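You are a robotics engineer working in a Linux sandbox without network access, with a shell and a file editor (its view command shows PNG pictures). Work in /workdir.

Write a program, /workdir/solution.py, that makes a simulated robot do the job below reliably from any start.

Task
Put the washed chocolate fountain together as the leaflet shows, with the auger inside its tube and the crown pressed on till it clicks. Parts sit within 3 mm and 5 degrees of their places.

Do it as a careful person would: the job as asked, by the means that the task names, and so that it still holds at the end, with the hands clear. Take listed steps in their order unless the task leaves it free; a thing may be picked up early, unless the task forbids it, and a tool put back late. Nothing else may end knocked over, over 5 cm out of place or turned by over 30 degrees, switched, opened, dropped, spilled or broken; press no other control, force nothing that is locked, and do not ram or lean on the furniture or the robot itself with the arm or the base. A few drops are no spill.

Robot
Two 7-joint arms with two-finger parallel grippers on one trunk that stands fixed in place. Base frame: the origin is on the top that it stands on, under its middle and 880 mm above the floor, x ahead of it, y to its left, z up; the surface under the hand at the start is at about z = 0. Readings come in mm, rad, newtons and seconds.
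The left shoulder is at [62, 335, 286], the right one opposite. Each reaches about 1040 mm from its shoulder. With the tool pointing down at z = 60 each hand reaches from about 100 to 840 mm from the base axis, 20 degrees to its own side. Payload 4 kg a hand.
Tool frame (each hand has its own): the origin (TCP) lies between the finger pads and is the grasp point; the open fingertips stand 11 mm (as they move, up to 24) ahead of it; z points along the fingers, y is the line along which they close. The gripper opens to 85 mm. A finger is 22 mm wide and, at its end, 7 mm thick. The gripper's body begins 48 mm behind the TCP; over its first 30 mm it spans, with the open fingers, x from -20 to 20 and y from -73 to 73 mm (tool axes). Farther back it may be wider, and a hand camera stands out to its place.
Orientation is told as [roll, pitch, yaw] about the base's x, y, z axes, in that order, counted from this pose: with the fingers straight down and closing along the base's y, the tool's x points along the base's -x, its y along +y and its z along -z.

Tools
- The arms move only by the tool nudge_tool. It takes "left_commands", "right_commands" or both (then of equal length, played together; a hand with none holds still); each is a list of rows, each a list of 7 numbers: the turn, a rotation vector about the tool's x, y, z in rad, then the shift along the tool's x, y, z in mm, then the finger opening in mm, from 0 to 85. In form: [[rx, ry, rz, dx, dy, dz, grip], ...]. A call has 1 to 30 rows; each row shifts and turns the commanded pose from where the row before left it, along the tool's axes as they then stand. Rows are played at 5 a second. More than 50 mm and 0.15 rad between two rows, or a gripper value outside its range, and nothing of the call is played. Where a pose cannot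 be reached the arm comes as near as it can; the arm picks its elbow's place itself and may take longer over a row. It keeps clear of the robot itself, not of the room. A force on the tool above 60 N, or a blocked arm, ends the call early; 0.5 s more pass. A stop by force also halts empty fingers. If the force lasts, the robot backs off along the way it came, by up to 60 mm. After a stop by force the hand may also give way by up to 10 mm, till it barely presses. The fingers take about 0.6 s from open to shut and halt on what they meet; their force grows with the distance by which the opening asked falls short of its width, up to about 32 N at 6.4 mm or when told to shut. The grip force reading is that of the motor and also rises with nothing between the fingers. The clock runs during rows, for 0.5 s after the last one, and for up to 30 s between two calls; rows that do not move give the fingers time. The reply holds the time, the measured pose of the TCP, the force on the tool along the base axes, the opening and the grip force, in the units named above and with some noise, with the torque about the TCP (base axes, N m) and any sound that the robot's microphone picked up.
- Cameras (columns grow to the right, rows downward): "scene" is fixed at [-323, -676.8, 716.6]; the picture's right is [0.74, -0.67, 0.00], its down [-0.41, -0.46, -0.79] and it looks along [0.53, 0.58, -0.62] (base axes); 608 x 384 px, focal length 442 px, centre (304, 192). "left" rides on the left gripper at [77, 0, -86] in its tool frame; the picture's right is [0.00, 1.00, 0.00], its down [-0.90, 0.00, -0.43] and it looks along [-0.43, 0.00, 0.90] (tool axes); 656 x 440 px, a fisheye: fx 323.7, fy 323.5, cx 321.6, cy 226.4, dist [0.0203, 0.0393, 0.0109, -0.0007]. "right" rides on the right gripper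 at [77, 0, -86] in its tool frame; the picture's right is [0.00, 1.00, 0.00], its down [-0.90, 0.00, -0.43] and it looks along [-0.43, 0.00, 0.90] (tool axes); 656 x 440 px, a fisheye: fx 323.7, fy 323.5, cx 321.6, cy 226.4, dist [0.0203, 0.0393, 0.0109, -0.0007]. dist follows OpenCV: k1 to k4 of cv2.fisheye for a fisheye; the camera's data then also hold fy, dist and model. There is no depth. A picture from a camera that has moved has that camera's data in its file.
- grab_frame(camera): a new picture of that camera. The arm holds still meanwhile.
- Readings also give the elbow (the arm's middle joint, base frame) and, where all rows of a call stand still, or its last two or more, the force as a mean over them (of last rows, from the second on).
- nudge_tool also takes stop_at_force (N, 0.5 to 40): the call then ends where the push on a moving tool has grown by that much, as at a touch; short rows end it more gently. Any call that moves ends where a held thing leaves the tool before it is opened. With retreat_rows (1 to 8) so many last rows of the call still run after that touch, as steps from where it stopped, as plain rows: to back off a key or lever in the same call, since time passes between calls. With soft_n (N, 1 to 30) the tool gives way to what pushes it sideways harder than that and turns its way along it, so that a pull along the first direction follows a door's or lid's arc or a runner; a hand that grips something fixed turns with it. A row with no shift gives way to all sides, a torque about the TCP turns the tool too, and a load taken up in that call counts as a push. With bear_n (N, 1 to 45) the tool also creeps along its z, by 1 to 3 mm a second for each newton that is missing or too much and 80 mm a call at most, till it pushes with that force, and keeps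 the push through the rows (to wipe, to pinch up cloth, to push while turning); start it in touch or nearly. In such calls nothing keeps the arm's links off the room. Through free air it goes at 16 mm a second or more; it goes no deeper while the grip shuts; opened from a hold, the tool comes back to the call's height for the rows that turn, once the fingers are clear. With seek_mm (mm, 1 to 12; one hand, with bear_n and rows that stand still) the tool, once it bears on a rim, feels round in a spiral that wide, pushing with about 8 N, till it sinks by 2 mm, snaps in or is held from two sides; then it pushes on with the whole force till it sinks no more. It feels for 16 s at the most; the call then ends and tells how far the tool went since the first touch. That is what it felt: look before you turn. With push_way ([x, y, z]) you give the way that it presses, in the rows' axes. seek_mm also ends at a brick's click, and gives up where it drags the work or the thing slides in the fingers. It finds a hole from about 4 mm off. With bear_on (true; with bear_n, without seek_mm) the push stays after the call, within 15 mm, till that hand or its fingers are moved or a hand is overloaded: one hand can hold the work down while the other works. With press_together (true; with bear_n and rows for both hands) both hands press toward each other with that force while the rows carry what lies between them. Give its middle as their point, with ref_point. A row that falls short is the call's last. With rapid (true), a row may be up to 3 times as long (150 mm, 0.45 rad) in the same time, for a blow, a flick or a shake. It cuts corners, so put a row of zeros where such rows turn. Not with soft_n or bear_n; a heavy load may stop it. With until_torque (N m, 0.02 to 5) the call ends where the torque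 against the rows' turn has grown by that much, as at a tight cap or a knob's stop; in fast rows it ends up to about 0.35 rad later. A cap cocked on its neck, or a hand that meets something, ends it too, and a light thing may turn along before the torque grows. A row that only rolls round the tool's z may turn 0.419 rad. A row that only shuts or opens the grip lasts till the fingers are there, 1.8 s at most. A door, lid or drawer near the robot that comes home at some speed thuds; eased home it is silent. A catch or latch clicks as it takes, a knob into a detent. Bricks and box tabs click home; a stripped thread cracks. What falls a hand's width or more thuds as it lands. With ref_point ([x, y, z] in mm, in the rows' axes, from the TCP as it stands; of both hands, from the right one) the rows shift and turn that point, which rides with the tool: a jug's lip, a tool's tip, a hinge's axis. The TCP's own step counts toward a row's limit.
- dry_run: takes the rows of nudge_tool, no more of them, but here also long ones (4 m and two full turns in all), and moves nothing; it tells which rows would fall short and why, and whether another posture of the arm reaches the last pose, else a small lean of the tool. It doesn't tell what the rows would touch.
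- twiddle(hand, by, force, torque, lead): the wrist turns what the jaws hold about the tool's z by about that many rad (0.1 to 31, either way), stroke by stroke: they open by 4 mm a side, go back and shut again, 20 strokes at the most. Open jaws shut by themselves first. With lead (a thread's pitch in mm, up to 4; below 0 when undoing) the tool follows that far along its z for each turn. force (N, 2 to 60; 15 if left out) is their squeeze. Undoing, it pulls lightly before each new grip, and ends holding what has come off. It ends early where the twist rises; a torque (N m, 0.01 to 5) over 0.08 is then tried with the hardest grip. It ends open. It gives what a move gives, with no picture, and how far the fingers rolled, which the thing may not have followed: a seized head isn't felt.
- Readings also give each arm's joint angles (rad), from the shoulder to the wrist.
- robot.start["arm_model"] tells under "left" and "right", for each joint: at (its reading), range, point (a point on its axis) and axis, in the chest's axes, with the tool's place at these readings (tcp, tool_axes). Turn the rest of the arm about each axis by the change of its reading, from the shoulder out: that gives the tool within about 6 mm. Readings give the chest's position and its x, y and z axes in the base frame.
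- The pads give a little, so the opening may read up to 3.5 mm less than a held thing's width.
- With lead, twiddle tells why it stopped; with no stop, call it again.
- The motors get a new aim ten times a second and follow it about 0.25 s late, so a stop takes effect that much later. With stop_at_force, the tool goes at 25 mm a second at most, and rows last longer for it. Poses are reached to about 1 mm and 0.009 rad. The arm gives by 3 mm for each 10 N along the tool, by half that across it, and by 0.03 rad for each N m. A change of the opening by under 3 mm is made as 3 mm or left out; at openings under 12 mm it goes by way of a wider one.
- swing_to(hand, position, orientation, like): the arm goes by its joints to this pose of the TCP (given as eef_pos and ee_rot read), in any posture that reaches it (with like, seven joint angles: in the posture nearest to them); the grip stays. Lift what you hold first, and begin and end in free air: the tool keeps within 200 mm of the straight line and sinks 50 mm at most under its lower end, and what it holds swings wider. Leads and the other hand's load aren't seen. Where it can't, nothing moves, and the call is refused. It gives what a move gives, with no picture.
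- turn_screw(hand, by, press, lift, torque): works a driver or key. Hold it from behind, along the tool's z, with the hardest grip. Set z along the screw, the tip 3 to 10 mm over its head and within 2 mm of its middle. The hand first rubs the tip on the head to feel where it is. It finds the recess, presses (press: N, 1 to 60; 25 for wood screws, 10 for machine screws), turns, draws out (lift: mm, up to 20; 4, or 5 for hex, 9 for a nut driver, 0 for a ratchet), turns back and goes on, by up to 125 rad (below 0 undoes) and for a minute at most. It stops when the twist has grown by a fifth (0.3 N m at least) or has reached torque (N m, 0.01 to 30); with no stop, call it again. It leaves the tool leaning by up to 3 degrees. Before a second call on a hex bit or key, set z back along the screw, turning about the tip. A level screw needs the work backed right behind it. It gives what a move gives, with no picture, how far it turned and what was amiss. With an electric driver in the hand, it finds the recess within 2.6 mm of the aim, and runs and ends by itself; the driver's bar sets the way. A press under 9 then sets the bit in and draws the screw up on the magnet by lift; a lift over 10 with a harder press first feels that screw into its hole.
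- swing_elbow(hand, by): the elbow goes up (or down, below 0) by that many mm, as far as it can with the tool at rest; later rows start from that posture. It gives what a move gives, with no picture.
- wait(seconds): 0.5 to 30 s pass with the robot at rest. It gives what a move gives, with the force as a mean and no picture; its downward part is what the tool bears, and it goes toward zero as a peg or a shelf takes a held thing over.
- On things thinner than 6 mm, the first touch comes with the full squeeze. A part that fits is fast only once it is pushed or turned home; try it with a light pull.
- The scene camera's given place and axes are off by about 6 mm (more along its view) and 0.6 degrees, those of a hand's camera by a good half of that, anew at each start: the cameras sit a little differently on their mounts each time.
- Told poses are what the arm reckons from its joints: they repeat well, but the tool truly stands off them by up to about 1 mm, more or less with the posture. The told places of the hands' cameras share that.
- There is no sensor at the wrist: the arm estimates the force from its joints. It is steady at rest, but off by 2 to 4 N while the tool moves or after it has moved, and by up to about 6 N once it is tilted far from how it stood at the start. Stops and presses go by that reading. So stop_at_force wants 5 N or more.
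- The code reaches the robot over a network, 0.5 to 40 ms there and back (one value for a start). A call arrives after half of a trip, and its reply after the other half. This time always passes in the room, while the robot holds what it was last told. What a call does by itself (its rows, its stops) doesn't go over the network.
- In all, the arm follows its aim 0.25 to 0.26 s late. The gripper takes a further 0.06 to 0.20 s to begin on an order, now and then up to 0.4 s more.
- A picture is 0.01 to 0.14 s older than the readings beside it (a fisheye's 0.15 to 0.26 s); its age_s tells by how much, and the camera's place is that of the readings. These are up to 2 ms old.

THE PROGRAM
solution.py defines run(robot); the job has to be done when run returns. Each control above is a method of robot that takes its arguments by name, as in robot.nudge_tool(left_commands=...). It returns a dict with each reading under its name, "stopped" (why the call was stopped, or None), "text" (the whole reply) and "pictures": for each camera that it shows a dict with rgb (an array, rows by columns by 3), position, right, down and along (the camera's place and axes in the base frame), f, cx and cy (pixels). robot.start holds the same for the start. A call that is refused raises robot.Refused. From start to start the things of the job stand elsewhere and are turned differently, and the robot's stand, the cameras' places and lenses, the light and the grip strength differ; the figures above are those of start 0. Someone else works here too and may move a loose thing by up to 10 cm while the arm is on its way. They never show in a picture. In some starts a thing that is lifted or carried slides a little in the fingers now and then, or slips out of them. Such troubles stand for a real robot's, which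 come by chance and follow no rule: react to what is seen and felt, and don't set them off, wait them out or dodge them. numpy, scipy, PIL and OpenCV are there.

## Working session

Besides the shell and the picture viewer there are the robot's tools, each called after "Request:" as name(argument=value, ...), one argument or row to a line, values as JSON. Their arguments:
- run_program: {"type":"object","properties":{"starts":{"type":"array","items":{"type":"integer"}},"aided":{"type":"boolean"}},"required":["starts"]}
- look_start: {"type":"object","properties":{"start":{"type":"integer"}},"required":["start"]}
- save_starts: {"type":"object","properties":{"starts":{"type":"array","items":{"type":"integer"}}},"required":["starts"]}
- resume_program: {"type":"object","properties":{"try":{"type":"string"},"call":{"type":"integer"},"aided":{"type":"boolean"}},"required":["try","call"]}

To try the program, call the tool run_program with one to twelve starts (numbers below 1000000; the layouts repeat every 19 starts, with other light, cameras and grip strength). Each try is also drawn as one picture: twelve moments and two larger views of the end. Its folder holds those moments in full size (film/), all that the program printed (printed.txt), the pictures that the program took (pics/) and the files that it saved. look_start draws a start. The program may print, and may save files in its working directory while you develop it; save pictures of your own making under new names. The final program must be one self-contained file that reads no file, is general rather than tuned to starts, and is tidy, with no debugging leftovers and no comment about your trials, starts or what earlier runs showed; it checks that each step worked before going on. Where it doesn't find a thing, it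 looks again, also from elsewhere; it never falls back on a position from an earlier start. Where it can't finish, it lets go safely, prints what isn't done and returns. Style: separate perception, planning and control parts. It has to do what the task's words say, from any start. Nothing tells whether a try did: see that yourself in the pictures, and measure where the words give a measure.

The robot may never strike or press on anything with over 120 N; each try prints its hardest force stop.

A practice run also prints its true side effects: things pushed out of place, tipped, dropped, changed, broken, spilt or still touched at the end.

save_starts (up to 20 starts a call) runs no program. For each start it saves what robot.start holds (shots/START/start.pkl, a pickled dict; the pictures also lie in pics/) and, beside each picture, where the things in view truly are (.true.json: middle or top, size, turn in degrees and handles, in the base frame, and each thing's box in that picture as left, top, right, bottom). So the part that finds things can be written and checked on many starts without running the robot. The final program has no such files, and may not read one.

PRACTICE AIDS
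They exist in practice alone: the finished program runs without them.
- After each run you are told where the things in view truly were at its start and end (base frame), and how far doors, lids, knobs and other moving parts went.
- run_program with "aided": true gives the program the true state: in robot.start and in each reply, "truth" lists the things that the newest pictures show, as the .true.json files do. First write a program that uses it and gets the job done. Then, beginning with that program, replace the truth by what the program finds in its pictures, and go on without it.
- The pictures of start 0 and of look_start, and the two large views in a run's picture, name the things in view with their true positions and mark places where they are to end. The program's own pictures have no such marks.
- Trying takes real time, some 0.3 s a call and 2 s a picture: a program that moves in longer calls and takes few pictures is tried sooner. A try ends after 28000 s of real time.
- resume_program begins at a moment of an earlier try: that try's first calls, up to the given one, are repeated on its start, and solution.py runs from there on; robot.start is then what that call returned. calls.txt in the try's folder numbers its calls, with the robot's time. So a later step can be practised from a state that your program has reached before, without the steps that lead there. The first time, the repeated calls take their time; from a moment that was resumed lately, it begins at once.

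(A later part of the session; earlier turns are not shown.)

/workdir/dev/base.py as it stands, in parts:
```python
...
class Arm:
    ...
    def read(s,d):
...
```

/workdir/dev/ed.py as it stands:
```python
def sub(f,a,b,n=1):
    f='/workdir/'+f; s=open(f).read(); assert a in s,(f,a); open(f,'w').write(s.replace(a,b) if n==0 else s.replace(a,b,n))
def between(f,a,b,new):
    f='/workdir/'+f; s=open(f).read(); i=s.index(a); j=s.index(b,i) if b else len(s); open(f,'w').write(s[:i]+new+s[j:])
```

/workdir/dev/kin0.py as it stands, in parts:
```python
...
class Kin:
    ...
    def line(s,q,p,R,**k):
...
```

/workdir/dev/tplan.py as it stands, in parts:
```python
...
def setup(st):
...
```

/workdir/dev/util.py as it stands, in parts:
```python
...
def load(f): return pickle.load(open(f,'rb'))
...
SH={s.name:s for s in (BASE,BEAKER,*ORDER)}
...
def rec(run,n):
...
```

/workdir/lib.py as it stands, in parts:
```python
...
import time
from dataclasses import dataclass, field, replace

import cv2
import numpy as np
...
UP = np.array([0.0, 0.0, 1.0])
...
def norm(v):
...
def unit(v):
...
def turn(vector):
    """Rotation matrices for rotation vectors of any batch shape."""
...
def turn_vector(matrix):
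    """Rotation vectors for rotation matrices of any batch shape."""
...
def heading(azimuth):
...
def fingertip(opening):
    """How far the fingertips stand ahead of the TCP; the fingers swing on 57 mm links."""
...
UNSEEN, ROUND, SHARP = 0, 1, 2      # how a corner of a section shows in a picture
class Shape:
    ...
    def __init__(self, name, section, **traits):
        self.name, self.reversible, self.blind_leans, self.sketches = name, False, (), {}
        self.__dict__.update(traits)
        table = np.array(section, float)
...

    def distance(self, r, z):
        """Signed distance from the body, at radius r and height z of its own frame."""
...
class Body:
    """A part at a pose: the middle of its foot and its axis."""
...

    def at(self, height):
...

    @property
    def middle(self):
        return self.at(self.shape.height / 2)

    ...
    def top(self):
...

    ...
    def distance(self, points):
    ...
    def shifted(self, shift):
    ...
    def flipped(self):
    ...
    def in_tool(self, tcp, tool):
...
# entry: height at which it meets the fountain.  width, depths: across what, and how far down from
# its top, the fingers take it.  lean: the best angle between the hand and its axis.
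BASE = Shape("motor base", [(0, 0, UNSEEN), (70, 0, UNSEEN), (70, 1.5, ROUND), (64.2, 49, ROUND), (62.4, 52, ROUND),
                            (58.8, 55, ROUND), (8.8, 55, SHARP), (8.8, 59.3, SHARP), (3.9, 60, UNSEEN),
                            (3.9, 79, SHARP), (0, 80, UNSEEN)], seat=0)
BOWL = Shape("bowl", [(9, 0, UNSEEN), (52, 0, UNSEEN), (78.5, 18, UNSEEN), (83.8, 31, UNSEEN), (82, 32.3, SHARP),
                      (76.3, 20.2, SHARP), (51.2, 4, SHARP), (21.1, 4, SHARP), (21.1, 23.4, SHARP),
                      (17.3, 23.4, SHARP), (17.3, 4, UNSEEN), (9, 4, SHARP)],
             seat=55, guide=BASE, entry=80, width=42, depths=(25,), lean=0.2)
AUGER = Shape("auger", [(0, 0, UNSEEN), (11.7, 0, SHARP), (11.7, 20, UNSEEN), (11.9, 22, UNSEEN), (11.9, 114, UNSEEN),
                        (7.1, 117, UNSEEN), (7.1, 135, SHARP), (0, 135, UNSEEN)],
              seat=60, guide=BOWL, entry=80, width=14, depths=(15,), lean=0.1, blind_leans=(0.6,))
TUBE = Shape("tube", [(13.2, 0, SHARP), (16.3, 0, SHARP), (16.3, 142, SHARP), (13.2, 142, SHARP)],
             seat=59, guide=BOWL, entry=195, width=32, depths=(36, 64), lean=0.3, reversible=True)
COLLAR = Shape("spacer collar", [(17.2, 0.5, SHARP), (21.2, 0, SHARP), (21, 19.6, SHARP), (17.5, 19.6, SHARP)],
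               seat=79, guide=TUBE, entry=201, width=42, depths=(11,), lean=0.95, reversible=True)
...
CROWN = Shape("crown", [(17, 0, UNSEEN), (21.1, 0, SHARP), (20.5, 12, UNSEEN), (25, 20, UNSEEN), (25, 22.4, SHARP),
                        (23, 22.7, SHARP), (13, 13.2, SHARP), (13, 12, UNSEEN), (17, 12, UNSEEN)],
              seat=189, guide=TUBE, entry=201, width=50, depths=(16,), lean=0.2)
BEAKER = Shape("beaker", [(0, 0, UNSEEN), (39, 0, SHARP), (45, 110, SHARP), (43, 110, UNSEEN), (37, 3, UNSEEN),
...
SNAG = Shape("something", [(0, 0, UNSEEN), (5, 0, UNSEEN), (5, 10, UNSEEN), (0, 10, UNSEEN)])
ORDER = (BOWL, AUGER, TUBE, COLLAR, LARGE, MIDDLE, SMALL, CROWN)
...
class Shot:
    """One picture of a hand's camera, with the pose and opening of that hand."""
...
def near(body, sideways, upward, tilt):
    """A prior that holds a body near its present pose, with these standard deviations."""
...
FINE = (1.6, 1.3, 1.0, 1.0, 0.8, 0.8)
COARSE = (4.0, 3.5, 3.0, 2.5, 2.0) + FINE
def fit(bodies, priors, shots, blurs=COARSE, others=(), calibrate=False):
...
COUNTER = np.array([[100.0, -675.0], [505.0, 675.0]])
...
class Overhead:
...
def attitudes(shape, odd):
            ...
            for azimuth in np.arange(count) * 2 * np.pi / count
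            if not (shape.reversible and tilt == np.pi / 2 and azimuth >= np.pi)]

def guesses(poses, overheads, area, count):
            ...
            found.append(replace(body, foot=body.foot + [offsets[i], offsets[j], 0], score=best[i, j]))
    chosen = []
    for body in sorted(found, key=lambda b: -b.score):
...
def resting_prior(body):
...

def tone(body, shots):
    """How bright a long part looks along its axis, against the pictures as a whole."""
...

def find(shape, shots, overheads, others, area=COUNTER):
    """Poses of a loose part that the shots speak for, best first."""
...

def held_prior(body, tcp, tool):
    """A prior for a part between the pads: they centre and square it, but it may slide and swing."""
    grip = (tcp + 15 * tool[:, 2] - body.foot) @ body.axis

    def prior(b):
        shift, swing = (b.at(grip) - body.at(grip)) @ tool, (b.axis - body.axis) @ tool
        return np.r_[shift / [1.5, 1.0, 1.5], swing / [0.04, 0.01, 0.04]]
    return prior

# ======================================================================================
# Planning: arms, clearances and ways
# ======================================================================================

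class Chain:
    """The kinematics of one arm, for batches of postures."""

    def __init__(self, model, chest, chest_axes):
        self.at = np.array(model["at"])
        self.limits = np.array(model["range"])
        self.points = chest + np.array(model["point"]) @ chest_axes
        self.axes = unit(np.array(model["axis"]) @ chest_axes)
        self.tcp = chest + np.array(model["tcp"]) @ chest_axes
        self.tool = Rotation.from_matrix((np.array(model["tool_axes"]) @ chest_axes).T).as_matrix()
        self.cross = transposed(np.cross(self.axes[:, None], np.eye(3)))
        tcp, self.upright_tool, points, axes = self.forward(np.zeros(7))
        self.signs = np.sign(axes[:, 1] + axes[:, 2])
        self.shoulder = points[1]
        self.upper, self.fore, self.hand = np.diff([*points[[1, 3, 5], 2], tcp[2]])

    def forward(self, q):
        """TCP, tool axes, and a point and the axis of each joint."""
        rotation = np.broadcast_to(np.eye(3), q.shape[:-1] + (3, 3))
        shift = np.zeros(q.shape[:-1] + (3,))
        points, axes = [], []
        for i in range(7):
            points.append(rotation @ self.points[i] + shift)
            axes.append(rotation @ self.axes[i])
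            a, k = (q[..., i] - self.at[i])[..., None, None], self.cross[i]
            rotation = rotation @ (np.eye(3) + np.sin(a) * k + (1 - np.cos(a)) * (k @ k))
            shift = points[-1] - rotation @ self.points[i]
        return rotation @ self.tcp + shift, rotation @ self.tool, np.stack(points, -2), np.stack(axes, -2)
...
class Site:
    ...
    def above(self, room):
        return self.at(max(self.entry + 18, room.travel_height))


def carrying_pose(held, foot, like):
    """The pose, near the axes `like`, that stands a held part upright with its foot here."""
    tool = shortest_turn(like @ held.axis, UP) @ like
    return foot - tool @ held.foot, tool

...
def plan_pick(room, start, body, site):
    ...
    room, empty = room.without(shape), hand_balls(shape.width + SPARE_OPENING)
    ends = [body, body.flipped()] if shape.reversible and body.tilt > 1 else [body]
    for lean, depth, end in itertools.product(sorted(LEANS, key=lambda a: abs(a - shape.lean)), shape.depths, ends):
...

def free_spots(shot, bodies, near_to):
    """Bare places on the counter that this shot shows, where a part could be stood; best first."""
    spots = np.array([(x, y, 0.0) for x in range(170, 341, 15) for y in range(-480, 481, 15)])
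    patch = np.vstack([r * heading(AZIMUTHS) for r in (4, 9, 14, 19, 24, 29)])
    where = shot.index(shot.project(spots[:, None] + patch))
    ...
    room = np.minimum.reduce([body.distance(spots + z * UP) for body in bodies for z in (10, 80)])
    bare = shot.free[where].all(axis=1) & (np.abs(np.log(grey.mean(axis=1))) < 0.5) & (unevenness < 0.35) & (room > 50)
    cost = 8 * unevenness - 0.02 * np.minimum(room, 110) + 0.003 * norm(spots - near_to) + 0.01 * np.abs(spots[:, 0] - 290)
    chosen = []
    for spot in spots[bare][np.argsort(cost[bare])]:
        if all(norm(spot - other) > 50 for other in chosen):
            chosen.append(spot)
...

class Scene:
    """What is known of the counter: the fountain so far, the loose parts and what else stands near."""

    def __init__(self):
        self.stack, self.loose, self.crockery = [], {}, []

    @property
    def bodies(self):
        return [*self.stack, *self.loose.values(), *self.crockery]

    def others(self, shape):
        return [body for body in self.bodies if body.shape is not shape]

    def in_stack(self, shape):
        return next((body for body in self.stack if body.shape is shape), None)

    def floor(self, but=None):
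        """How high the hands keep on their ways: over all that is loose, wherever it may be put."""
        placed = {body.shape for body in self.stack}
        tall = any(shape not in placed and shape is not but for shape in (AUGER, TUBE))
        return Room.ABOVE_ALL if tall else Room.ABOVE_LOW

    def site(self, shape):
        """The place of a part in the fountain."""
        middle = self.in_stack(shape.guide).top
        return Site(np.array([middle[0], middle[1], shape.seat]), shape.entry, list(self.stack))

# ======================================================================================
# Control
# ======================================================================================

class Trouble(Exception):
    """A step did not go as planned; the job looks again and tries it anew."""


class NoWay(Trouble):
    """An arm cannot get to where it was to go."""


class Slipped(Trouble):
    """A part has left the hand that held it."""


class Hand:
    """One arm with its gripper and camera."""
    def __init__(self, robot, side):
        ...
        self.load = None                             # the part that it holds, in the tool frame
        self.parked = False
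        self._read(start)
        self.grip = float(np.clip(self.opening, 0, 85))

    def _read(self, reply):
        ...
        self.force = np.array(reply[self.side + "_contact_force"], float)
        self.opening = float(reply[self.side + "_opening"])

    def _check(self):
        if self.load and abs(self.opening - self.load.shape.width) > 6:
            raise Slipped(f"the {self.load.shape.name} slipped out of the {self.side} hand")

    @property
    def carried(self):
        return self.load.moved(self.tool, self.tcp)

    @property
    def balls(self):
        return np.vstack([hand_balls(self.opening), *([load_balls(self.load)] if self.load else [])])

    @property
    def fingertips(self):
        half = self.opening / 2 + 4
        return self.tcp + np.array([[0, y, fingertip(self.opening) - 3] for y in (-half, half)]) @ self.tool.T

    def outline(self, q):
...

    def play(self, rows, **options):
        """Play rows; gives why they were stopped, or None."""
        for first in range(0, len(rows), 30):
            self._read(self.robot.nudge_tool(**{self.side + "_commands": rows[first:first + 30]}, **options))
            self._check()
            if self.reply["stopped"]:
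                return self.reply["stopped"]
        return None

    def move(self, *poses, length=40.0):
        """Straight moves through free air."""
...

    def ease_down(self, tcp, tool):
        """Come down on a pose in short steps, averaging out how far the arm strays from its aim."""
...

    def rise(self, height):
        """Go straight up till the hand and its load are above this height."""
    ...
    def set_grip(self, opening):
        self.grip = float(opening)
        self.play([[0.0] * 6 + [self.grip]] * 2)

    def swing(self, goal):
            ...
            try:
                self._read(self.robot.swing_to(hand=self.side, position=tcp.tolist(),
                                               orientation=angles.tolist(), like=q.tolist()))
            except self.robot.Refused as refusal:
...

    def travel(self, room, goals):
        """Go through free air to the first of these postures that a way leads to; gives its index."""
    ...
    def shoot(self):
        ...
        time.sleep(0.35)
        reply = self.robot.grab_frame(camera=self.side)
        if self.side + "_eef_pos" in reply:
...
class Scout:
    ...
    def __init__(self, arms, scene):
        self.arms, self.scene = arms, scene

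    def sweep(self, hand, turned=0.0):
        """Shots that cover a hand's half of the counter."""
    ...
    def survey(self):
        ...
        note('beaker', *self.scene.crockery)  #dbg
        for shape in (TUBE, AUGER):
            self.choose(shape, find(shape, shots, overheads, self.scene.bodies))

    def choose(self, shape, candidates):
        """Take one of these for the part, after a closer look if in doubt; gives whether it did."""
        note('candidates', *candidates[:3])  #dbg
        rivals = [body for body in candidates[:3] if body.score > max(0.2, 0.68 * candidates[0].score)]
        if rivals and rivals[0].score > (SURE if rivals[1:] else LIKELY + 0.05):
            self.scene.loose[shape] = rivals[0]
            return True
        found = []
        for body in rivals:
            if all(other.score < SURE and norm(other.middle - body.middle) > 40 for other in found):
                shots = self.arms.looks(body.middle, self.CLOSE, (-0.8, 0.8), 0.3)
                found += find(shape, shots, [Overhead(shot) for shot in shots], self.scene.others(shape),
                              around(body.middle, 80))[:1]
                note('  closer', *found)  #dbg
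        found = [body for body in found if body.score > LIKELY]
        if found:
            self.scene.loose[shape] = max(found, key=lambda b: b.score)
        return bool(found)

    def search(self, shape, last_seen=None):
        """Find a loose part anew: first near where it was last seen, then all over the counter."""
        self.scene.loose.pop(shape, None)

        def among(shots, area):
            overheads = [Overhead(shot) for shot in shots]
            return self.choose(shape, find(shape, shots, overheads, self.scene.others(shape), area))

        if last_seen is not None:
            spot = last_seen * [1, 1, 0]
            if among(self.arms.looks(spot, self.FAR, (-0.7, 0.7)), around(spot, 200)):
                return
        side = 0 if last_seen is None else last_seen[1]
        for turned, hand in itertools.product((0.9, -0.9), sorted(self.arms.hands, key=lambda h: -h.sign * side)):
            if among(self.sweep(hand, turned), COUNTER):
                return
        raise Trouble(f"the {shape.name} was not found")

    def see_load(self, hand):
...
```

View /workdir/v/a.png

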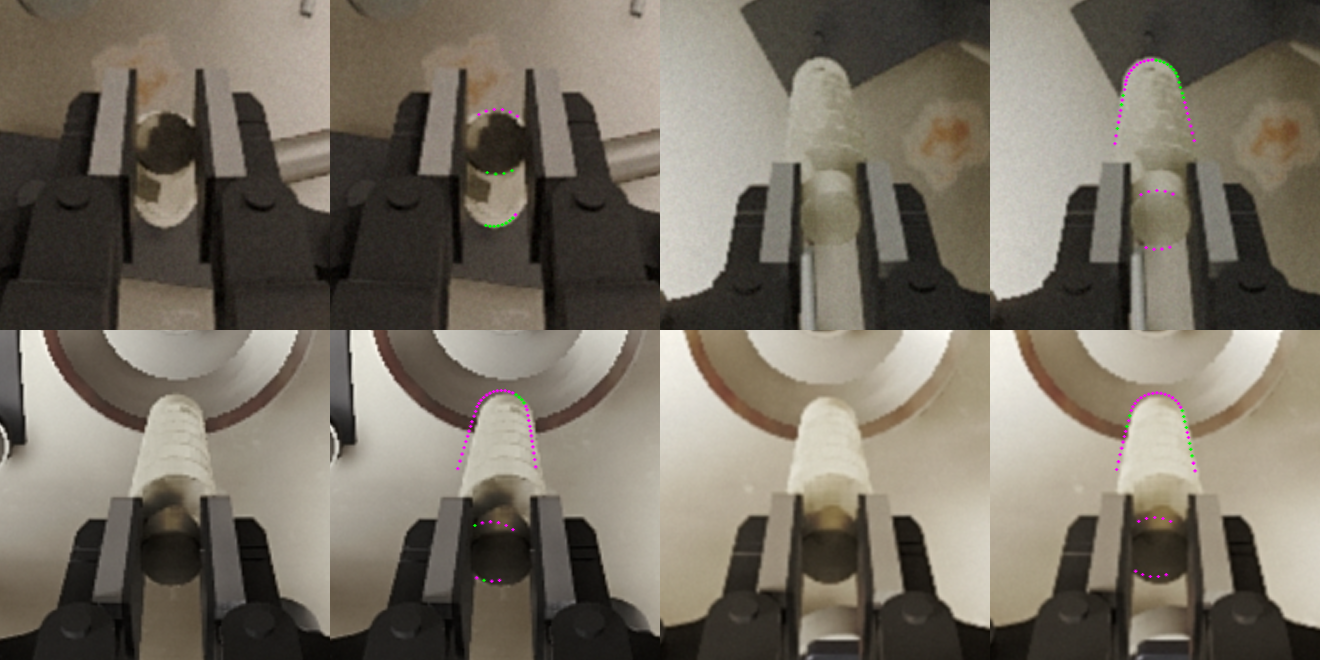

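```bash
cd /workdir; cat > dev/p1.py <<'E'
from ed import *
sub('src/10_shapes.py','''        self.name, self.reversible, self.blind_leans, self.sketches = name, False, (), {}
''','''        self.name, self.sketches = name, {}
        self.ends_alike, self.blind_leans, self.slides, self.slack = False, (), (0, 4, 8, 12), 3.0
''')
sub('src/11_kit.py','reversible=True','ends_alike=True',0)
sub('src/30_find.py','shape.reversible','shape.ends_alike',0)
sub('src/11_kit.py','lean=0.1, blind_leans=(0.6,))','lean=0.1, blind_leans=(0.6,),\n              slides=(0,), slack=9.0)')
sub('src/11_kit.py','''(13, 13.2, SHARP), (13, 12, UNSEEN), (17, 12, UNSEEN)],
              seat=189, guide=TUBE, entry=201, width=50, depths=(16,), lean=0.2)''','''(13, 13.2, SHARP), (13, 10, UNSEEN), (17, 10, UNSEEN)],
              seat=191, guide=TUBE, entry=201, width=50, depths=(16,), lean=0.2, slack=5.0)''')
sub('src/11_kit.py','''the best angle between the hand and its axis.
''','''the best angle between the hand and its axis; blind_leans:
# those at which the camera cannot see how it is held.  slides: how far down in the fingers a picture
# is searched for it.  slack: how far above its seat it may seem to stop and yet be home.
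''')
between('src/30_find.py','def tone(','def find(','')
between('src/30_find.py','def held_prior(',None,'''def held_prior(body, tcp, tool):
    """A prior for a part between the pads: they centre and square it, but it may slide and swing."""
    grip = (tcp + 15 * tool[:, 2] - body.foot) @ body.axis

    def prior(b):
        shift, swing = (b.at(grip) - body.at(grip)) @ tool, (b.axis - body.axis) @ tool
        return np.r_[shift / [1.5, 1.0, 1.5], swing / [0.04, 0.01, 0.04]]
    return prior


def find_held(body, shot):
    """The pose of a part in the hand that took the shot: as it was, or slid down in the fingers."""
    starts = [body.shifted(-slide * UP) for slide in body.shape.slides]
    found = [fit([start], [held_prior(start, shot.tcp, shot.axes)], [shot])[0] for start in starts]
    return max(found, key=lambda b: b.score + 0.045 * (b is found[0]))


def find_on_site(shape, site, shots):
    """The pose of a part on the fountain's axis: on its seat, or caught somewhere above it."""
    starts = [Body(shape, site.at(height)) for height in np.arange(site.foot[2], site.entry + 3, 6)]
    found = []
    for start in starts:
        found += fit([start], [near(start, 2, 2.5, 0.04)], shots, COARSE, site.stack)
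        if found[0].score > SURE - 0.05 and site.holds(found[0]):
            break
    return max(found, key=lambda b: b.score + 0.08 * (b is found[0]))


def still_there(body, shot, others):
    """Whether this shot alone shows the body at its pose."""
    seen, = fit([body], [near(body, 1, 1, 0.02)], [shot], FINE, others)
    note('still', seen.score, 'of', body.score)  #dbg
    return seen.score > max(0.2, 0.55 * body.score)


def right_way_up(body, before):
    """A fallen tube looks alike from both ends, but its top points away from where it stood.

    `before` is the tube as it was last known, or something that marks that place.
    """
    away = before.axis if before.tilt > 1 else body.middle - before.foot
    wrong = body.shape.ends_alike and body.tilt > 1 and body.axis[:2] @ away[:2] < 0
    return body.flipped() if wrong else body
''')
sub('src/46_transfer.py','''        return self.at(max(self.entry + 18, room.travel_height))
''','''        return self.at(max(self.entry + 18, room.travel_height))

    def holds(self, body):
        """Whether a part at this pose is home."""
        offset = body.foot - self.foot
        return body.tilt < 0.08 and norm(offset[:2]) < 5 and abs(offset[2]) < body.shape.slack + 0.3
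''')
sub('src/46_transfer.py','[body, body.flipped()] if shape.reversible and body.tilt > 1 else [body]','[body, body.flipped()] if shape is COLLAR and body.tilt > 1 else [body]')
sub('src/46_transfer.py','def free_spots(shot, bodies, near_to):','def free_spots(shot, bodies, radius, near_to):')
sub('src/46_transfer.py','for r in (4, 9, 14, 19, 24, 29)])','for r in np.linspace(4, radius + 13, 8)])')
between('src/46_transfer.py','    bare = shot.free','    chosen = []','''    bare = shot.free[where].all(axis=1) & (np.abs(np.log(grey.mean(axis=1))) < 0.5)
    bare &= (unevenness < 0.3 + 0.003 * radius) & (room > radius + 30)
    cost = 8 * unevenness - 0.02 * np.minimum(room, radius + 95)
    cost += 0.003 * norm(spots - near_to) + 0.01 * np.abs(spots[:, 0] - 290)
''')
open('/workdir/src/50_scene.py','w').write('''

class Scene:
    """What is known of the counter: the fountain so far, the loose parts and what else stands near."""

    def __init__(self):
        self.stack, self.loose, self.crockery, self.snags = [], {}, [], []
        self.mislaid = {}                            # parts to look for, each as last seen, or None

    @property
    def bodies(self):
        return [*self.stack, *self.loose.values(), *self.crockery, *self.snags]

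    @property
    def unfitted(self):
        return [shape for shape in ORDER if not self.in_stack(shape)]

    def others(self, shape):
        return [body for body in self.bodies if body.shape is not shape]

    def in_stack(self, shape):
        return next((body for body in self.stack if body.shape is shape), None)

    def mislay(self, shape, last_seen=None):
        self.mislaid[shape] = self.loose.pop(shape, last_seen)

    def floor(self, but=None):
        """How high the hands keep on their ways: over all that is loose, wherever it may be put."""
        tall = any(shape in self.unfitted and shape is not but for shape in (AUGER, TUBE))
        return Room.ABOVE_ALL if tall else Room.ABOVE_LOW

    def site(self, shape):
        """The place of a part in the fountain."""
        middle = self.in_stack(shape.guide).top
        return Site(np.array([middle[0], middle[1], shape.seat]), shape.entry, list(self.stack))

    def fallen_on(self, shape):
        """The loose parts that lie against this one, or it itself if it lies."""
        body = self.loose[shape]
        return [other.shape for other in self.loose.values() if other.tilt > 1 and
                body.distance(other.at(np.linspace(0, other.shape.height, 20)[:, None])).min() < other.shape.radius + 4]
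''')
# hand
sub('src/60_hand.py','''class Slipped(Trouble):
    """A part has left the hand that held it."""


''','')
sub('src/60_hand.py','''        self.parked = False
        self._read(start)''','''        self.parked = False
        self.heard_click = False
        self._read(start)''')
between('src/60_hand.py','''        self.opening = float(reply''','''    @property
    def carried''','''        self.opening = float(reply[self.side + "_opening"])
        sounds = " ".join(line for line in reply["text"].splitlines() if line.startswith("heard"))
        self.heard_click |= "snap" in sounds or "click" in sounds

    def _call(self, control, **arguments):
        """Call one of the robot's controls; gives why it was stopped, or None."""
        try:
            self._read(getattr(self.robot, control)(**arguments))
        except self.robot.Refused as refusal:
            raise NoWay(f"the {self.side} arm refused a move: {refusal}") from None
        if self.slipped:
            raise Trouble(f"the {self.load.shape.name} slipped out of the {self.side} hand")
        return self.reply["stopped"]

    @property
    def slipped(self):
        return bool(self.load) and abs(self.opening - self.load.shape.width) > 9

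''')
between('src/60_hand.py','''    def play(''','''    def move(''','''    def play(self, rows, **options):
        """Play rows; gives why they were stopped, or None."""
        for first in range(0, len(rows), 30):
            stopped = self._call("nudge_tool", **{self.side + "_commands": rows[first:first + 30]}, **options)
            if stopped:
                return stopped
        return None

''')
between('src/60_hand.py','''    def ease_down(''','''    def rise(''','''    def touch(self, pose, length):
        """Go toward a pose in rows of this length till the tool meets something; gives whether it did."""
        stopped = self.play(self.rows([pose], length), stop_at_force=6.0)
        if stopped and "changed by as much" not in stopped:
            raise Trouble(f"the {self.side} hand was stopped: {stopped}")
        return bool(stopped)

    def feel(self, shift, length):
        start = self.tcp  #dbg
        met = self.touch((self.tcp + shift, self.tool), length)
        note('feel', shift, '->', self.tcp - start, 'F', self.force, met)  #dbg
        return met

    def ease_down(self, tcp, tool):
        """Come down on a pose in short steps, averaging out how far the arm strays from its aim."""
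        met = self.touch((tcp + 6 * UP, tool), 4.0)
        for step, height in enumerate((6, 4, 2), start=2):
            miss, twist = tcp + height * UP - self.tcp, turn_vector(tool @ self.tool.T)
            met = met or self.touch((self.tcp + miss / step - 2 * UP, turn(twist / step) @ self.tool), 4.0)
        note('ease', self.tcp - tcp, np.degrees(turn_vector(self.tool @ tool.T)), met)  #dbg
        return met

    def press(self, force):
        """Push straight down with this force for a moment, then ease off."""
        self.play([[0.0] * 6 + [self.grip]] * 7, bear_n=force, push_way=(-UP @ self.tool).tolist())
        note('pressed', force, self.force, self.heard_click)  #dbg

''')
between('src/60_hand.py','''            try:
                self._read(self.robot.swing_to''','''    def travel(''','''            stopped = self._call("swing_to", hand=self.side, position=tcp.tolist(), orientation=angles.tolist(),
                                 like=q.tolist())
            if stopped:
                raise Trouble(f"the {self.side} arm was stopped: {stopped}")

''')
between('src/60_hand.py','''        reply = self.robot.grab_frame''',None,'''        self._call("grab_frame", camera=self.side)
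        return Shot(self.reply["pictures"][self.side], self.mount, self.tcp, self.tool, self.opening)
''')
sub('src/60_hand.py','''        self.play([[0.0] * 6 + [self.grip]] * 2)
''','''        self.play([[0.0] * 6 + [self.grip]] * 2)
''')
# scout
between('src/64_scout.py','''        for shape in (TUBE, AUGER):''',None,'''        for shape in (TUBE, AUGER):
            self.choose(shape, find(shape, shots, overheads, self.scene.bodies))
        self.scene.mislaid = {shape: None for shape in ORDER if shape not in self.scene.loose}

    def choose(self, shape, candidates):
        """Take one of these for the part, after a closer look if in doubt; gives whether it did."""
        note('candidates', *candidates[:3])  #dbg
        rivals = [body for body in candidates[:3] if body.score > max(0.2, 0.68 * candidates[0].score)]
        if rivals and rivals[0].score > (SURE if rivals[1:] else LIKELY + 0.05):
            self.scene.loose[shape] = rivals[0]
            return True
        found = []
        for body in rivals:
            if all(other.score < SURE and norm(other.middle - body.middle) > 40 for other in found):
                shots = self.arms.looks(body.middle, self.CLOSE, (-0.8, 0.8), 0.3)
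                found += find(shape, shots, [Overhead(shot) for shot in shots], self.scene.others(shape),
                              around(body.middle, 80))[:1]
                note('  closer', *found)  #dbg
        found = [body for body in found if body.score > LIKELY]
        if found:
            self.scene.loose[shape] = max(found, key=lambda b: b.score)
        return bool(found)

    def catch_up(self):
        """Find whatever is not yet known, or is no longer where it was seen."""
        scene = self.scene
        if not scene.stack:
            self.survey()
        if BASE in scene.mislaid:
            self.search_fountain()
            del scene.mislaid[BASE]
        for shape, last_seen in list(scene.mislaid.items()):
            self.search(shape, last_seen)
            del scene.mislaid[shape]
            if last_seen and shape in scene.loose:
                scene.loose[shape] = right_way_up(scene.loose[shape], last_seen)
        if not self.tube_seen:                       # it was stood to dry beside the auger
            scene.loose[TUBE], self.tube_seen = right_way_up(scene.loose[TUBE], scene.loose[AUGER]), True
            note('way up', scene.loose[TUBE], scene.loose[TUBE].axis)  #dbg

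    def search(self, shape, last_seen):
        """Find a part anew: first near where it was last seen, then all over the counter."""
        note('SEARCH', shape.name, last_seen)  #dbg

        def among(shots, area):
            overheads = [Overhead(shot) for shot in shots]
            return self.choose(shape, find(shape, shots, overheads, self.scene.others(shape), area))

        if last_seen:
            spot = last_seen.middle * [1, 1, 0]
            if shape is self.scene.unfitted[0] and norm(spot - self.scene.stack[0].foot) < 60:
                if self.see_on_site(shape, self.arms.looks(self.scene.site(shape).at(shape.seat + shape.height / 2),
                                                           self.CLOSE, (-0.8, 0.8), 0.5)):
                    return
            if among(self.arms.looks(spot, self.FAR, (-0.7, 0.7)), around(spot, 200)):
                return
        side = last_seen.middle[1] if last_seen else 0
        for turned, hand in itertools.product((0.9, -0.9), sorted(self.arms.hands, key=lambda h: -h.sign * side)):
            if among(self.sweep(hand, turned), COUNTER):
                return
        raise Trouble(f"the {shape.name} was not found")

    def search_fountain(self):
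        """Find the fountain anew, near where it stood."""
        stack = self.scene.stack
        marker = stack[:2][-1]
        shots = self.arms.looks(marker.middle, self.FAR, (-0.7, 0.7))
        rough = guesses([Body(marker.shape, marker.foot * UP)], [Overhead(shot) for shot in shots],
                        around(marker.foot, 160), 3)
        shifts = [(body.foot - marker.foot) * [1, 1, 0] for body in rough]
        found = [fit([body], [resting_prior(body)], shots, COARSE, [b.shifted(shift) for b in stack if b is not marker])[0]
                 for body, shift in zip(rough, shifts)]
        note('fountain', *found)  #dbg
        best = max(found, key=lambda b: b.score, default=marker.shape and None)
        if not best or best.score < LIKELY:
            raise Trouble("the fountain was not found")
        stack[:] = [body.shifted((best.foot - marker.foot) * [1, 1, 0]) for body in stack]

    def see_loose(self, body, shots):
        """Learn from the shots, the newest last, just where a loose part is; gives its pose."""
        others = self.scene.others(body.shape)
        seen = refine(body, shots, others)
        note('seen', seen, seen.middle - body.middle)  #dbg
        if seen.score < 0.28 or norm(seen.middle - body.middle) > 12 or not still_there(seen, shots[-1], others):
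            raise Trouble(f"the {body.shape.name} is not where it was")
        self.scene.loose[body.shape] = seen
        return seen

    def see_load(self, hand):
        """Take a shot and learn from it how the hand holds its part; gives the shot."""
        shot, carried = hand.shoot(), hand.carried
        seen = find_held(carried, shot)
        note('load', seen, 'change', (seen.foot - carried.foot) @ hand.tool, np.degrees((seen.axis - carried.axis) @ hand.tool))  #dbg
        if seen.score > 0.25:
            hand.load = seen.in_tool(hand.tcp, hand.tool)
        shot.carried = [hand.carried]
        return shot

    def see_stack(self, shots, guide):
        """Learn from shots just where the fountain and its guiding part stand."""
        stack = self.scene.stack
        marker = stack[:2][-1]
        seen, = fit([marker], [near(marker, 10, 0.7, 0.003)], shots, (6, 5) + COARSE, self.scene.others(marker.shape))
        note('marker', seen, seen.foot - marker.foot)  #dbg
        if seen.score < 0.25:
            self.scene.mislay(BASE)
            raise Trouble("the fountain is not where it was")
        stack[:] = [body.shifted((seen.foot - marker.foot) * [1, 1, 0]) for body in stack]
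        index = [body.shape for body in stack].index(guide)
        seen, = fit([stack[index]], [near(stack[index], 2, 0.7, 0.008)], shots, COARSE[2:], self.scene.others(guide))
        note('guide', seen, seen.top - stack[index].top)  #dbg
        if seen.score > 0.25:
            stack[index] = Body(guide, np.r_[seen.top[:2], guide.seat])

    def see_on_site(self, shape, shots, caught_too=True):
        """Learn from shots whether a part is on its seat, or caught above it; gives whether it is."""
        site = self.scene.site(shape)
        seen = find_on_site(shape, site, shots)
        note('ON SITE', seen, seen.foot - site.foot, site.holds(seen))  #dbg
        if seen.score > LIKELY - 0.05 and site.holds(seen):
            self.scene.stack.append(Body(shape, site.foot))
        elif seen.score > LIKELY + 0.05 and caught_too:
            self.scene.loose[shape] = seen
        else:
            return False
        return True
''')
sub('src/64_scout.py',', default=marker.shape and None)',', default=None)')
sub('src/64_scout.py','''        self.arms, self.scene = arms, scene
''','''        self.arms, self.scene = arms, scene
        self.tube_seen = False
''')
open('/workdir/src/70_job.py','w').write('''

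SEARCH_STEPS = [np.zeros(3)] * 2 + [r * heading(2.4 * k) for k, r in enumerate(np.linspace(0.8, 2.6, 14))]


class Job:
    """Puts the fountain together, part by part."""

    TRIES = 8                                        # for each part

    def __init__(self, robot):
        self.scene = Scene()
        self.arms = Arms(robot, self.scene)
        self.scout = Scout(self.arms, self.scene)
        self.crown_clicked = False

    def plan(self, body, site):
        """The hand that takes a part best, and its ways to do it."""
        plans = []
        for hand in sorted(self.arms.hands, key=lambda h: -h.sign * body.middle[1]):
            if not plans or plans[0][0] > 1.8:
                ways = plan_pick(self.arms.cleared_room(hand, body.shape), hand.q, body, site)
                if ways:
                    plans.append((ways[0][0] + 0.6 * (hand.sign * body.middle[1] < 0), hand, ways))
        if not plans:
            raise NoWay(f"neither hand can take the {body.shape.name}")
        return min(plans, key=lambda plan: plan[0])[1:]

    def pick(self, shape, sites):
        """Take a loose part so that it can be put on one of the sites, and lift it; gives hand and site."""
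        try:
            for site in sites:
                try:
                    hand, ways = self.plan(self.scene.loose[shape], site)
                    break
                except NoWay:
                    continue
            else:
                self.scene.snags.clear()
                raise NoWay(f"neither hand can take the {shape.name}")
            self.grip(shape, hand, ways)
        except Trouble:
            self.scene.mislay(shape)
            raise
        body = self.scene.loose.pop(shape)
        held = body.in_tool(hand.tcp, hand.tool)
        hand.load = Body(shape, held.foot * [1, 0, 1], unit(held.axis * [1, 0, 1]))
        self.scene.snags.clear()
        self.lift(hand)
        return hand, site

    def grip(self, shape, hand, ways):
        """Close in on a loose part, looking at it twice on the way, and shut the fingers on it."""
        room = self.arms.use(hand, shape)
        hand.set_grip(shape.width + SPARE_OPENING)
        cost, _, grasp = ways[hand.travel(room, [way[1] for way in ways])]
        note('PICK', shape.name, hand.side, 'cost', cost, 'lean', grasp.lean, 'depth', grasp.depth, 'toward', grasp.toward)  #dbg
        shots = []
        for back in grasp.stand_offs:
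            hand.move(grasp.pose(back), length=30.0)
            shots.append(hand.shoot())
            grasp.body = self.scout.see_loose(grasp.body, shots)
        hand.move(grasp.pose(back - 3))
        tcp, tool = grasp.pose()
        if hand.feel(tcp - hand.tcp, 5.0) and norm(hand.tcp - tcp) > 5:
            self.scene.snags += [Body(SNAG, tip - 8 * UP) for tip in hand.fingertips]
            raise Trouble(f"the fingers met something on their way to the {shape.name}")
        note('at grip', (hand.tcp - tcp) @ tool)  #dbg
        if norm(hand.tcp - tcp) > 1.0:
            hand.move((tcp, tool))
        hand.set_grip(0)
        note('gripped', hand.opening, hand.force, (hand.tcp - tcp) @ tool)  #dbg
        if abs(hand.opening - shape.width) > 4:
            hand.set_grip(shape.width + SPARE_OPENING)
            raise Trouble(f"the fingers did not close on the {shape.name}")

    def lift(self, hand):
        """Go straight up to where the hand and its load are free to travel."""
        height = self.arms.room(hand).travel_height
        if self.scene.stack and norm((hand.tcp - self.scene.stack[0].foot)[:2]) < 75:
            height = max(height, *(body.top[2] + 18 for body in self.scene.stack))
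        hand.rise(height)

    def carry(self, hand):
        """Bring a held part over the fountain, looking at the fountain on the way."""
        shape = hand.load.shape
        shot = self.scout.see_load(hand)
        room, site = self.arms.use(hand), self.scene.site(shape)
        for aside in side_steps(shot, hand.load, site.above(room), self.scene.in_stack(shape.guide))[:40]:
            goals, costs = plan_placing(room, hand.q, hand.load, site, aside)
            if len(goals):
                break
        note('CARRY aside', aside, costs[:1])  #dbg
        hand.travel(room, goals)
        self.scout.see_stack([self.scout.see_load(hand)], shape.guide)
        hand.move(carrying_pose(hand.load, self.scene.site(shape).above(room), hand.tool), length=25.0)

    def lower(self, hand, site):
        """Lower a held part onto its site, feeling round for the way in where it catches."""
        shape, height = hand.load.shape, site.entry
        hand.move(carrying_pose(hand.load, site.at(height + 14), hand.tool), length=25.0)
        for count, step in enumerate(SEARCH_STEPS):
            met = False
            if count % 4 == 0 or count == 1:
                self.scout.see_load(hand)
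                met = hand.ease_down(*carrying_pose(hand.load, site.at(height + 3) + step, hand.tool))
            else:
                hand.shift(step - SEARCH_STEPS[count - 1])
            lowest = lowest_reach(hand.load, site)
            end = lowest - 4 * (lowest < site.foot[2] + 1)
            for level, length in ((max(height - 6, end), 2.0), (end + 12, 5.0), (end, 2.0)):
                left = hand.carried.foot[2] - level
                met = met or left > 1 and hand.feel(-left * UP, length)
            height = hand.carried.foot[2]
            note('LOWERED', shape.name, 'step', step, 'foot', hand.carried.foot - site.foot, 'lowest', lowest - site.foot[2])  #dbg
            if height < lowest + shape.slack + 0.4 * count:
                return
            if height > site.entry + 2:              # nothing stands that high: the part has slid down
                hand.load, height = hand.load.shifted((site.entry + 1 - height) * UP @ hand.tool), site.entry + 1
            hand.shift(4 * UP)
        raise Trouble(f"the {shape.name} did not go onto its place")

    def let_go(self, hand):
        shape, hand.load = hand.load.shape, None
        hand.set_grip(shape.width + SPARE_OPENING)
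        hand.shift(12 * UP)

    def spare_sites(self, body):
        """Bare places on the counter, near a part, where it could be stood."""
        near_to = np.array([280.0, np.clip(body.middle[1], -280, 280), 0.0])
        for shot in self.arms.looks(near_to, Scout.FAR, (None,)):
            spots = free_spots(shot, self.scene.bodies, body.shape.radius, near_to)
            note('spots', *spots)  #dbg
            if spots:
                return [Site(spot, 12.0, []) for spot in spots[:5]]
        raise NoWay(f"there is no place to stand the {body.shape.name}")

    def set_down(self, hand, sites):
        """Stand a held part on the first of these places on the counter that the hand can reach."""
        self.scout.see_load(hand)
        room, shape = self.arms.use(hand), hand.load.shape
        for site in sites:
            goals, _ = plan_placing(room, hand.q, hand.load, site)
            if len(goals):
                break
        hand.travel(room, goals)
        self.scout.see_load(hand)
        hand.move(carrying_pose(hand.load, site.at(30), hand.tool), length=25.0)
        if not hand.ease_down(*carrying_pose(hand.load, site.at(site.entry), hand.tool)):
            hand.feel(-(site.entry + 8) * UP, 2.0)
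        self.scene.loose[shape] = Body(shape, hand.carried.foot * [1, 1, 0])
        self.let_go(hand)
        hand.rise(max(room.travel_height, shape.height + 25))

    def fit_part(self, shape):
        """Fetch a part, put it on the fountain and see that it is home."""
        hand = next((hand for hand in self.arms.hands if hand.load), None)
        if not hand:
            for fallen in self.scene.fallen_on(shape):
                hand, site = self.pick(fallen, self.spare_sites(self.scene.loose[fallen]))
                self.set_down(hand, [site])
            hand, _ = self.pick(shape, [self.scene.site(shape)])
        self.carry(hand)
        site = self.scene.site(shape)
        hand.heard_click = False
        self.lower(hand, site)
        if shape is CROWN:
            hand.press(14.0)
            self.crown_clicked = hand.heard_click
        self.scene.mislay(shape, hand.carried)
        self.let_go(hand)
        hand.rise(max(self.scene.floor(shape) + 18, site.entry + 18, shape.seat + shape.height + 25))
        if self.scout.see_on_site(shape, [hand.shoot()], caught_too=False):
            del self.scene.mislaid[shape]

    def press_crown(self):
        """Press the crown home with the fingertips on its rim."""
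        site = self.scene.site(CROWN)
        opening = 2 * CROWN.radius - 10
        under_tips = Body(CROWN, (fingertip(opening) + CROWN.height) * UP, -UP)
        for hand in sorted(self.arms.hands, key=lambda h: h.parked):
            room = self.arms.use(hand)
            goals, _ = plan_placing(room.without(CROWN), hand.q, under_tips, site, -15 * UP)
            if len(goals):
                break
        hand.set_grip(opening)
        hand.travel(room, goals)
        self.scout.see_stack([hand.shoot()], CROWN)
        site = replace(site, foot=self.scene.in_stack(CROWN).foot)
        hand.heard_click = False
        if not hand.ease_down(*carrying_pose(under_tips, site.at(site.entry), hand.tool)):
            hand.feel(-(site.entry - CROWN.seat + 4) * UP, 2.0)
        hand.press(36.0)
        self.crown_clicked = hand.heard_click
        hand.feel(6 * UP, 6.0) if False else hand.play(hand.rows([(hand.tcp + 8 * UP, hand.tool)]))
        hand.rise(site.entry + CROWN.height + 25)
        if not self.crown_clicked:
            raise Trouble("the crown did not click")

    def recover(self, keep=None):
        """After a trouble: see what the hands still hold, get clear, and set down all but `keep`."""
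        for hand in self.arms.hands:
            if hand.load:
                carried, load, hand.load = hand.carried, hand.load, None
                hand.set_grip(0)
                hand.load = load
                if hand.slipped:
                    self.scene.mislay(load.shape, carried)
                    hand.load = None
                    hand.set_grip(load.shape.width + SPARE_OPENING)
            self.lift(hand)
        for hand in self.arms.hands:
            if hand.load and hand.load.shape is not keep:
                self.set_down(hand, self.spare_sites(hand.carried))

    def work(self):
        """Do the job; after each trouble, get clear, look again and try anew."""
        setbacks, troubled = dict.fromkeys((*ORDER, None), 0), False
        while self.scene.unfitted or not self.crown_clicked:
            shape = next(iter(self.scene.unfitted), None)
            try:
                if troubled:
                    self.recover(keep=shape if setbacks[shape] % 2 else None)
                    troubled = False
                if not self.scene.stack:
                    self.arms.draw_back()
                if self.scene.mislaid or not self.scout.tube_seen:
                    self.scout.catch_up()
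                elif shape:
                    self.fit_part(shape)
                else:
                    self.press_crown()
            except Trouble as trouble:
                note('TROUBLE', trouble)  #dbg
                print("Trouble:", trouble)
                setbacks[shape], troubled = setbacks[shape] + 1, True
                if setbacks[shape] == (self.TRIES if shape else 2):
                    return

    def finish(self):
        """Leave the hands empty and clear of the fountain, and tell what is not done."""
        for step in (self.recover, self.put_down_anywhere, *(partial(self.arms.park, h) for h in self.arms.hands)):
            try:
                step()
            except Trouble as trouble:
                print("Trouble:", trouble)
        undone = [f"the {shape.name} is not fitted" for shape in self.scene.unfitted]
        undone += [] if self.crown_clicked else ["the crown has not clicked home"]
        print("Not done: " + "; ".join(undone) if undone else "The fountain is put together.")

    def put_down_anywhere(self):
        """Lower whatever is still held onto what lies under it, and let go."""
        for hand in self.arms.hands:
            if hand.load:
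                hand.feel(-(hand.balls_lowest + 5) * UP, 5.0)
                self.let_go(hand)
                hand.rise(Room.ABOVE_ALL)


def run(robot):
    job = Job(robot)
    job.work()
    job.finish()
''')
sub('src/70_job.py','hand.feel(6 * UP, 6.0) if False else ','')
sub('src/70_job.py','-(hand.balls_lowest + 5) * UP','-min(hand.carried.foot[2], hand.carried.top[2]) * UP')
sub('src/00_head.py','from dataclasses import dataclass, field, replace\n','from dataclasses import dataclass, field, replace\nfrom functools import partial\n')
E
python3 dev/p1.py && ./build.sh && python3 -c "import solution" && python3 -m pyflakes lib.py 2>&1 | head; rm -f log.txt
cat > dev/t_still.py <<'E'
from util import *
import re
from multiprocessing import Pool
def one(a):
    run,n,name=a; s0,s1=rec(run,n),rec(run,n+1); sh=SH[name]
    b=s1.body(sh); oth=[x for x in s1.scene if x.shape is not sh]
    j=refine(b,[s0,s1],oth); a,=fit([j],[near(j,1,1,0.02)],[s1],FINE,oth)
    return f'{name[:5]} {run} joint {j.score:.2f} alone {a.score:.2f}'
jobs=[]
for run in sys.argv[1:]:
    L=open(f'runs/{run}/log.txt').read()
    for m in re.finditer(r'PICK (.*?) (?:left|right) cost.*\n.*shot (\d+).*\n.*seen.*\n.*shot',L): jobs.append((run,int(m.group(2)),m.group(1)))
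with Pool(4) as p: R=p.map(one,jobs)
print('\n'.join(r for r in sorted(R) if float(r.split()[-1])<0.55))
E
python3 dev/t_still.py $(cd runs; ls -d 011* 012*)
```

```text
python3.13: No module named pyflakes
auger 011_start0 joint 0.45 alone 0.39
auger 011_start10 joint 0.38 alone 0.16
auger 011_start9 joint 0.52 alone 0.51
auger 012_start12 joint 0.53 alone 0.50
bowl 011_start9 joint 0.56 alone 0.50
bowl 012_start10 joint 0.33 alone 0.03
bowl 012_start12 joint 0.55 alone 0.50
tube 012_start0 joint 0.45 alone 0.48
tube 012_start12 joint 0.50 alone 0.50
```

```bash
cd /workdir; cat dev/tplan.py; cat truth.py | head -40
```

```text
from util import *
import sys
def setup(st):
    d=load(f'shots/{st}/start.pkl'); T=TR.things(st)
    C={s:Chain(d['arm_model'][s],np.array(d['chest position']),np.array(d['chest axes'])) for s in ('left','right')}
    B={NAMES[n]:tbody(t) for n,t in T.items() if n in NAMES}
    off={4:(-50,50),6:(-50,50),7:(-50,50),13:(-50,50),5:(-50,-50),8:(0,100)}.get(st,(0,0))
    B[BEAKER]=Body(BEAKER,np.array([450.+off[0],-560+off[1],0]))
    return d,C,B,T
if __name__=='__main__':
  for st in map(int,sys.argv[1:]):
    d,C,B,T=setup(st)
    if len(B)<10: print(st,'missing',[s.name for s in ORDER if s not in B])
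    q={s:plan_parking(Room(C[s],[],[],155),np.array(d[s+'_joint angles']),hand_balls(85))[0] for s in C}
    def outline(s):
        tcp,tool,p,_=C[s].forward(q[s]); b=placed_balls(hand_balls(85),tcp,tool); return np.vstack([b[b[:,3]>15],arm_balls(p)])
    stack=[B[BASE]]; line=f'{st}:'; t0=time.time()
    for sh in ORDER:
        site=Site(B[BASE].foot+sh.seat*UP,sh.entry,list(stack))
        if sh in B:
          W={side:plan_pick(Room(C[side],list(B.values()),outline('left' if side=='right' else 'right'),155 if sh in (BOWL,AUGER) else 90),q[side],B[sh],site) for side in C}
          side=min(W,key=lambda s:W[s][0][0]+0.6*((s=='left')!=(B[sh].middle[1]>0)) if W[s] else 99); w=W[side]
          if w:
            g=w[0][2]; held=g.body.in_tool(*g.pose())
            line+=f' {sh.name[:3]} {side[0].upper()}{w[0][0]:.1f} l{g.lean}'+(f' d{lowest_reach(held,site)-sh.seat:.0f}' if lowest_reach(held,site)>sh.seat else '')+'|'
          else: line+=f' {sh.name[:3]} NONE|'
        B[sh]=Body(sh,site.foot); stack.append(B[sh])
    print(line,f'{time.time()-t0:.0f}s',flush=True)
import json,glob
def things(s):
    T={}
    for c in ['scene','left','right']:
        for t in json.load(open(f'shots/{s}/pics/000_{c}.true.json'))['things']:
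            T.setdefault(t['name'],t).setdefault('seen',[]).append(c[0])
    return T
if __name__=='__main__':
  import pickle
  for s in range(19):
    T=things(s)
    d=pickle.load(open(f'shots/{s}/start.pkl','rb'))
    print('==',s,d['left_eef_pos'],d['right_eef_pos'],d['chest position'],d['pictures']['scene']['position'])
    for n in sorted(T):
        t=T[n]
        if 'fountain' in n or 'spacer' in n:
            print('  ',n.replace('fountain ','').ljust(18),[int(x) for x in t['centre']],[int(x) for x in t['size']],int(t['yaw']),t['tilt'],''.join(t['seen']))
    print('   others:',[(n,[int(x) for x in T[n]['centre']]) for n in T if not('fountain' in n or 'spacer' in n)])
```

```bash
cd /workdir; cat > dev/tplan2.py <<'E'
from tplan import *
from multiprocessing import Pool
def one(st):
    d,C,B,T=setup(st)
    q={s:plan_parking(Room(C[s],[],[],155),np.array(d[s+'_joint angles']),hand_balls(85))[0] for s in C}
    def outline(s):
        tcp,tool,p,_=C[s].forward(q[s]); b=placed_balls(hand_balls(85),tcp,tool); return np.vstack([b[b[:,3]>15],arm_balls(p)])
    B[TUBE]=right_way_up(B[TUBE],B[AUGER]); out=f'{st} foot {B[TUBE].foot.round()} top {B[TUBE].top.round()}'
    if st==12: B[TUBE]=Body(TUBE,*(lambda s:(s.foot,s.axis))(rec('012_start12',13).body(TUBE))); B[TUBE]=right_way_up(B[TUBE],B[AUGER])
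    else:
        B[BOWL]=Body(BOWL,B[BASE].foot+55*UP); B[AUGER]=Body(AUGER,B[BASE].foot+60*UP)
    for spot in ([290,-270,0],[335,-480,0],[220,-400,0]):
        site=Site(np.array(spot,float),12.,[])
        for side in C:
            w=plan_pick(Room(C[side],list(B.values()),outline('left' if side=='right' else 'right'),155 if st==12 else 90),q[side],B[TUBE],site)
            out+=f'\n   {spot} {side} '+(f'{w[0][0]:.1f} lean {w[0][2].lean} depth {w[0][2].depth} n {len(w)}' if w else 'NONE')
    return out
with Pool(4) as p: print('\n'.join(p.map(one,[12,7,8,11,16,0,4])))
E
time python3 dev/tplan2.py
```

```text
12 foot [ 271. -294.   19.] top [ 229. -164.   59.]
   [290, -270, 0] left 6.5 lean 1.3 depth 64 n 15
   [290, -270, 0] right 6.5 lean 1.05 depth 64 n 5
   [335, -480, 0] left 7.3 lean 1.3 depth 64 n 15
   [335, -480, 0] right 6.6 lean 1.05 depth 64 n 8
   [220, -400, 0] left 7.5 lean 1.3 depth 64 n 15
   [220, -400, 0] right 6.4 lean 1.05 depth 64 n 8
7 foot [ 307. -441.   17.] top [ 307. -583.   17.]
   [290, -270, 0] left NONE
   [290, -270, 0] right 3.7 lean 1.05 depth 36 n 19
   [335, -480, 0] left NONE
   [335, -480, 0] right 5.7 lean 1.05 depth 36 n 13
   [220, -400, 0] left NONE
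   [220, -400, 0] right 3.6 lean 1.05 depth 36 n 19
8 foot [ 336. -372.   16.] top [ 396. -500.   16.]
   [290, -270, 0] left NONE
   [290, -270, 0] right NONE
   [335, -480, 0] left NONE
   [335, -480, 0] right NONE
   [220, -400, 0] left NONE
   [220, -400, 0] right NONE
11 foot [ 348. -465.   16.] top [ 378. -603.   16.]
   [290, -270, 0] left NONE
   [290, -270, 0] right NONE
   [335, -480, 0] left NONE
   [335, -480, 0] right NONE
   [220, -400, 0] left NONE
   [220, -400, 0] right NONE
16 foot [ 345. -468.   17.] top [ 341. -610.   17.]
   [290, -270, 0] left NONE
   [290, -270, 0] right 4.2 lean 1.05 depth 36 n 25
   [335, -480, 0] left NONE
   [335, -480, 0] right 4.3 lean 1.05 depth 36 n 25
   [220, -400, 0] left NONE
   [220, -400, 0] right 4.1 lean 1.05 depth 36 n 21
0 foot [ 267. -445.   16.] top [ 137. -503.   16.]
   [290, -270, 0] left NONE
   [290, -270, 0] right 3.9 lean 1.05 depth 36 n 17
   [335, -480, 0] left NONE
   [335, -480, 0] right 4.0 lean 1.05 depth 36 n 17
   [220, -400, 0] left NONE
   [220, -400, 0] right 3.6 lean 1.05 depth 36 n 13
4 foot [ 299. -451.   16.] top [ 253. -585.   16.]
   [290, -270, 0] left NONE
   [290, -270, 0] right 3.6 lean 1.05 depth 36 n 34
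   [335, -480, 0] left NONE
   [335, -480, 0] right 5.5 lean 1.05 depth 36 n 28
   [220, -400, 0] left NONE
   [220, -400, 0] right 3.4 lean 1.05 depth 36 n 22
real	0m5.322s
user	0m9.904s
sys	0m0.184s
```

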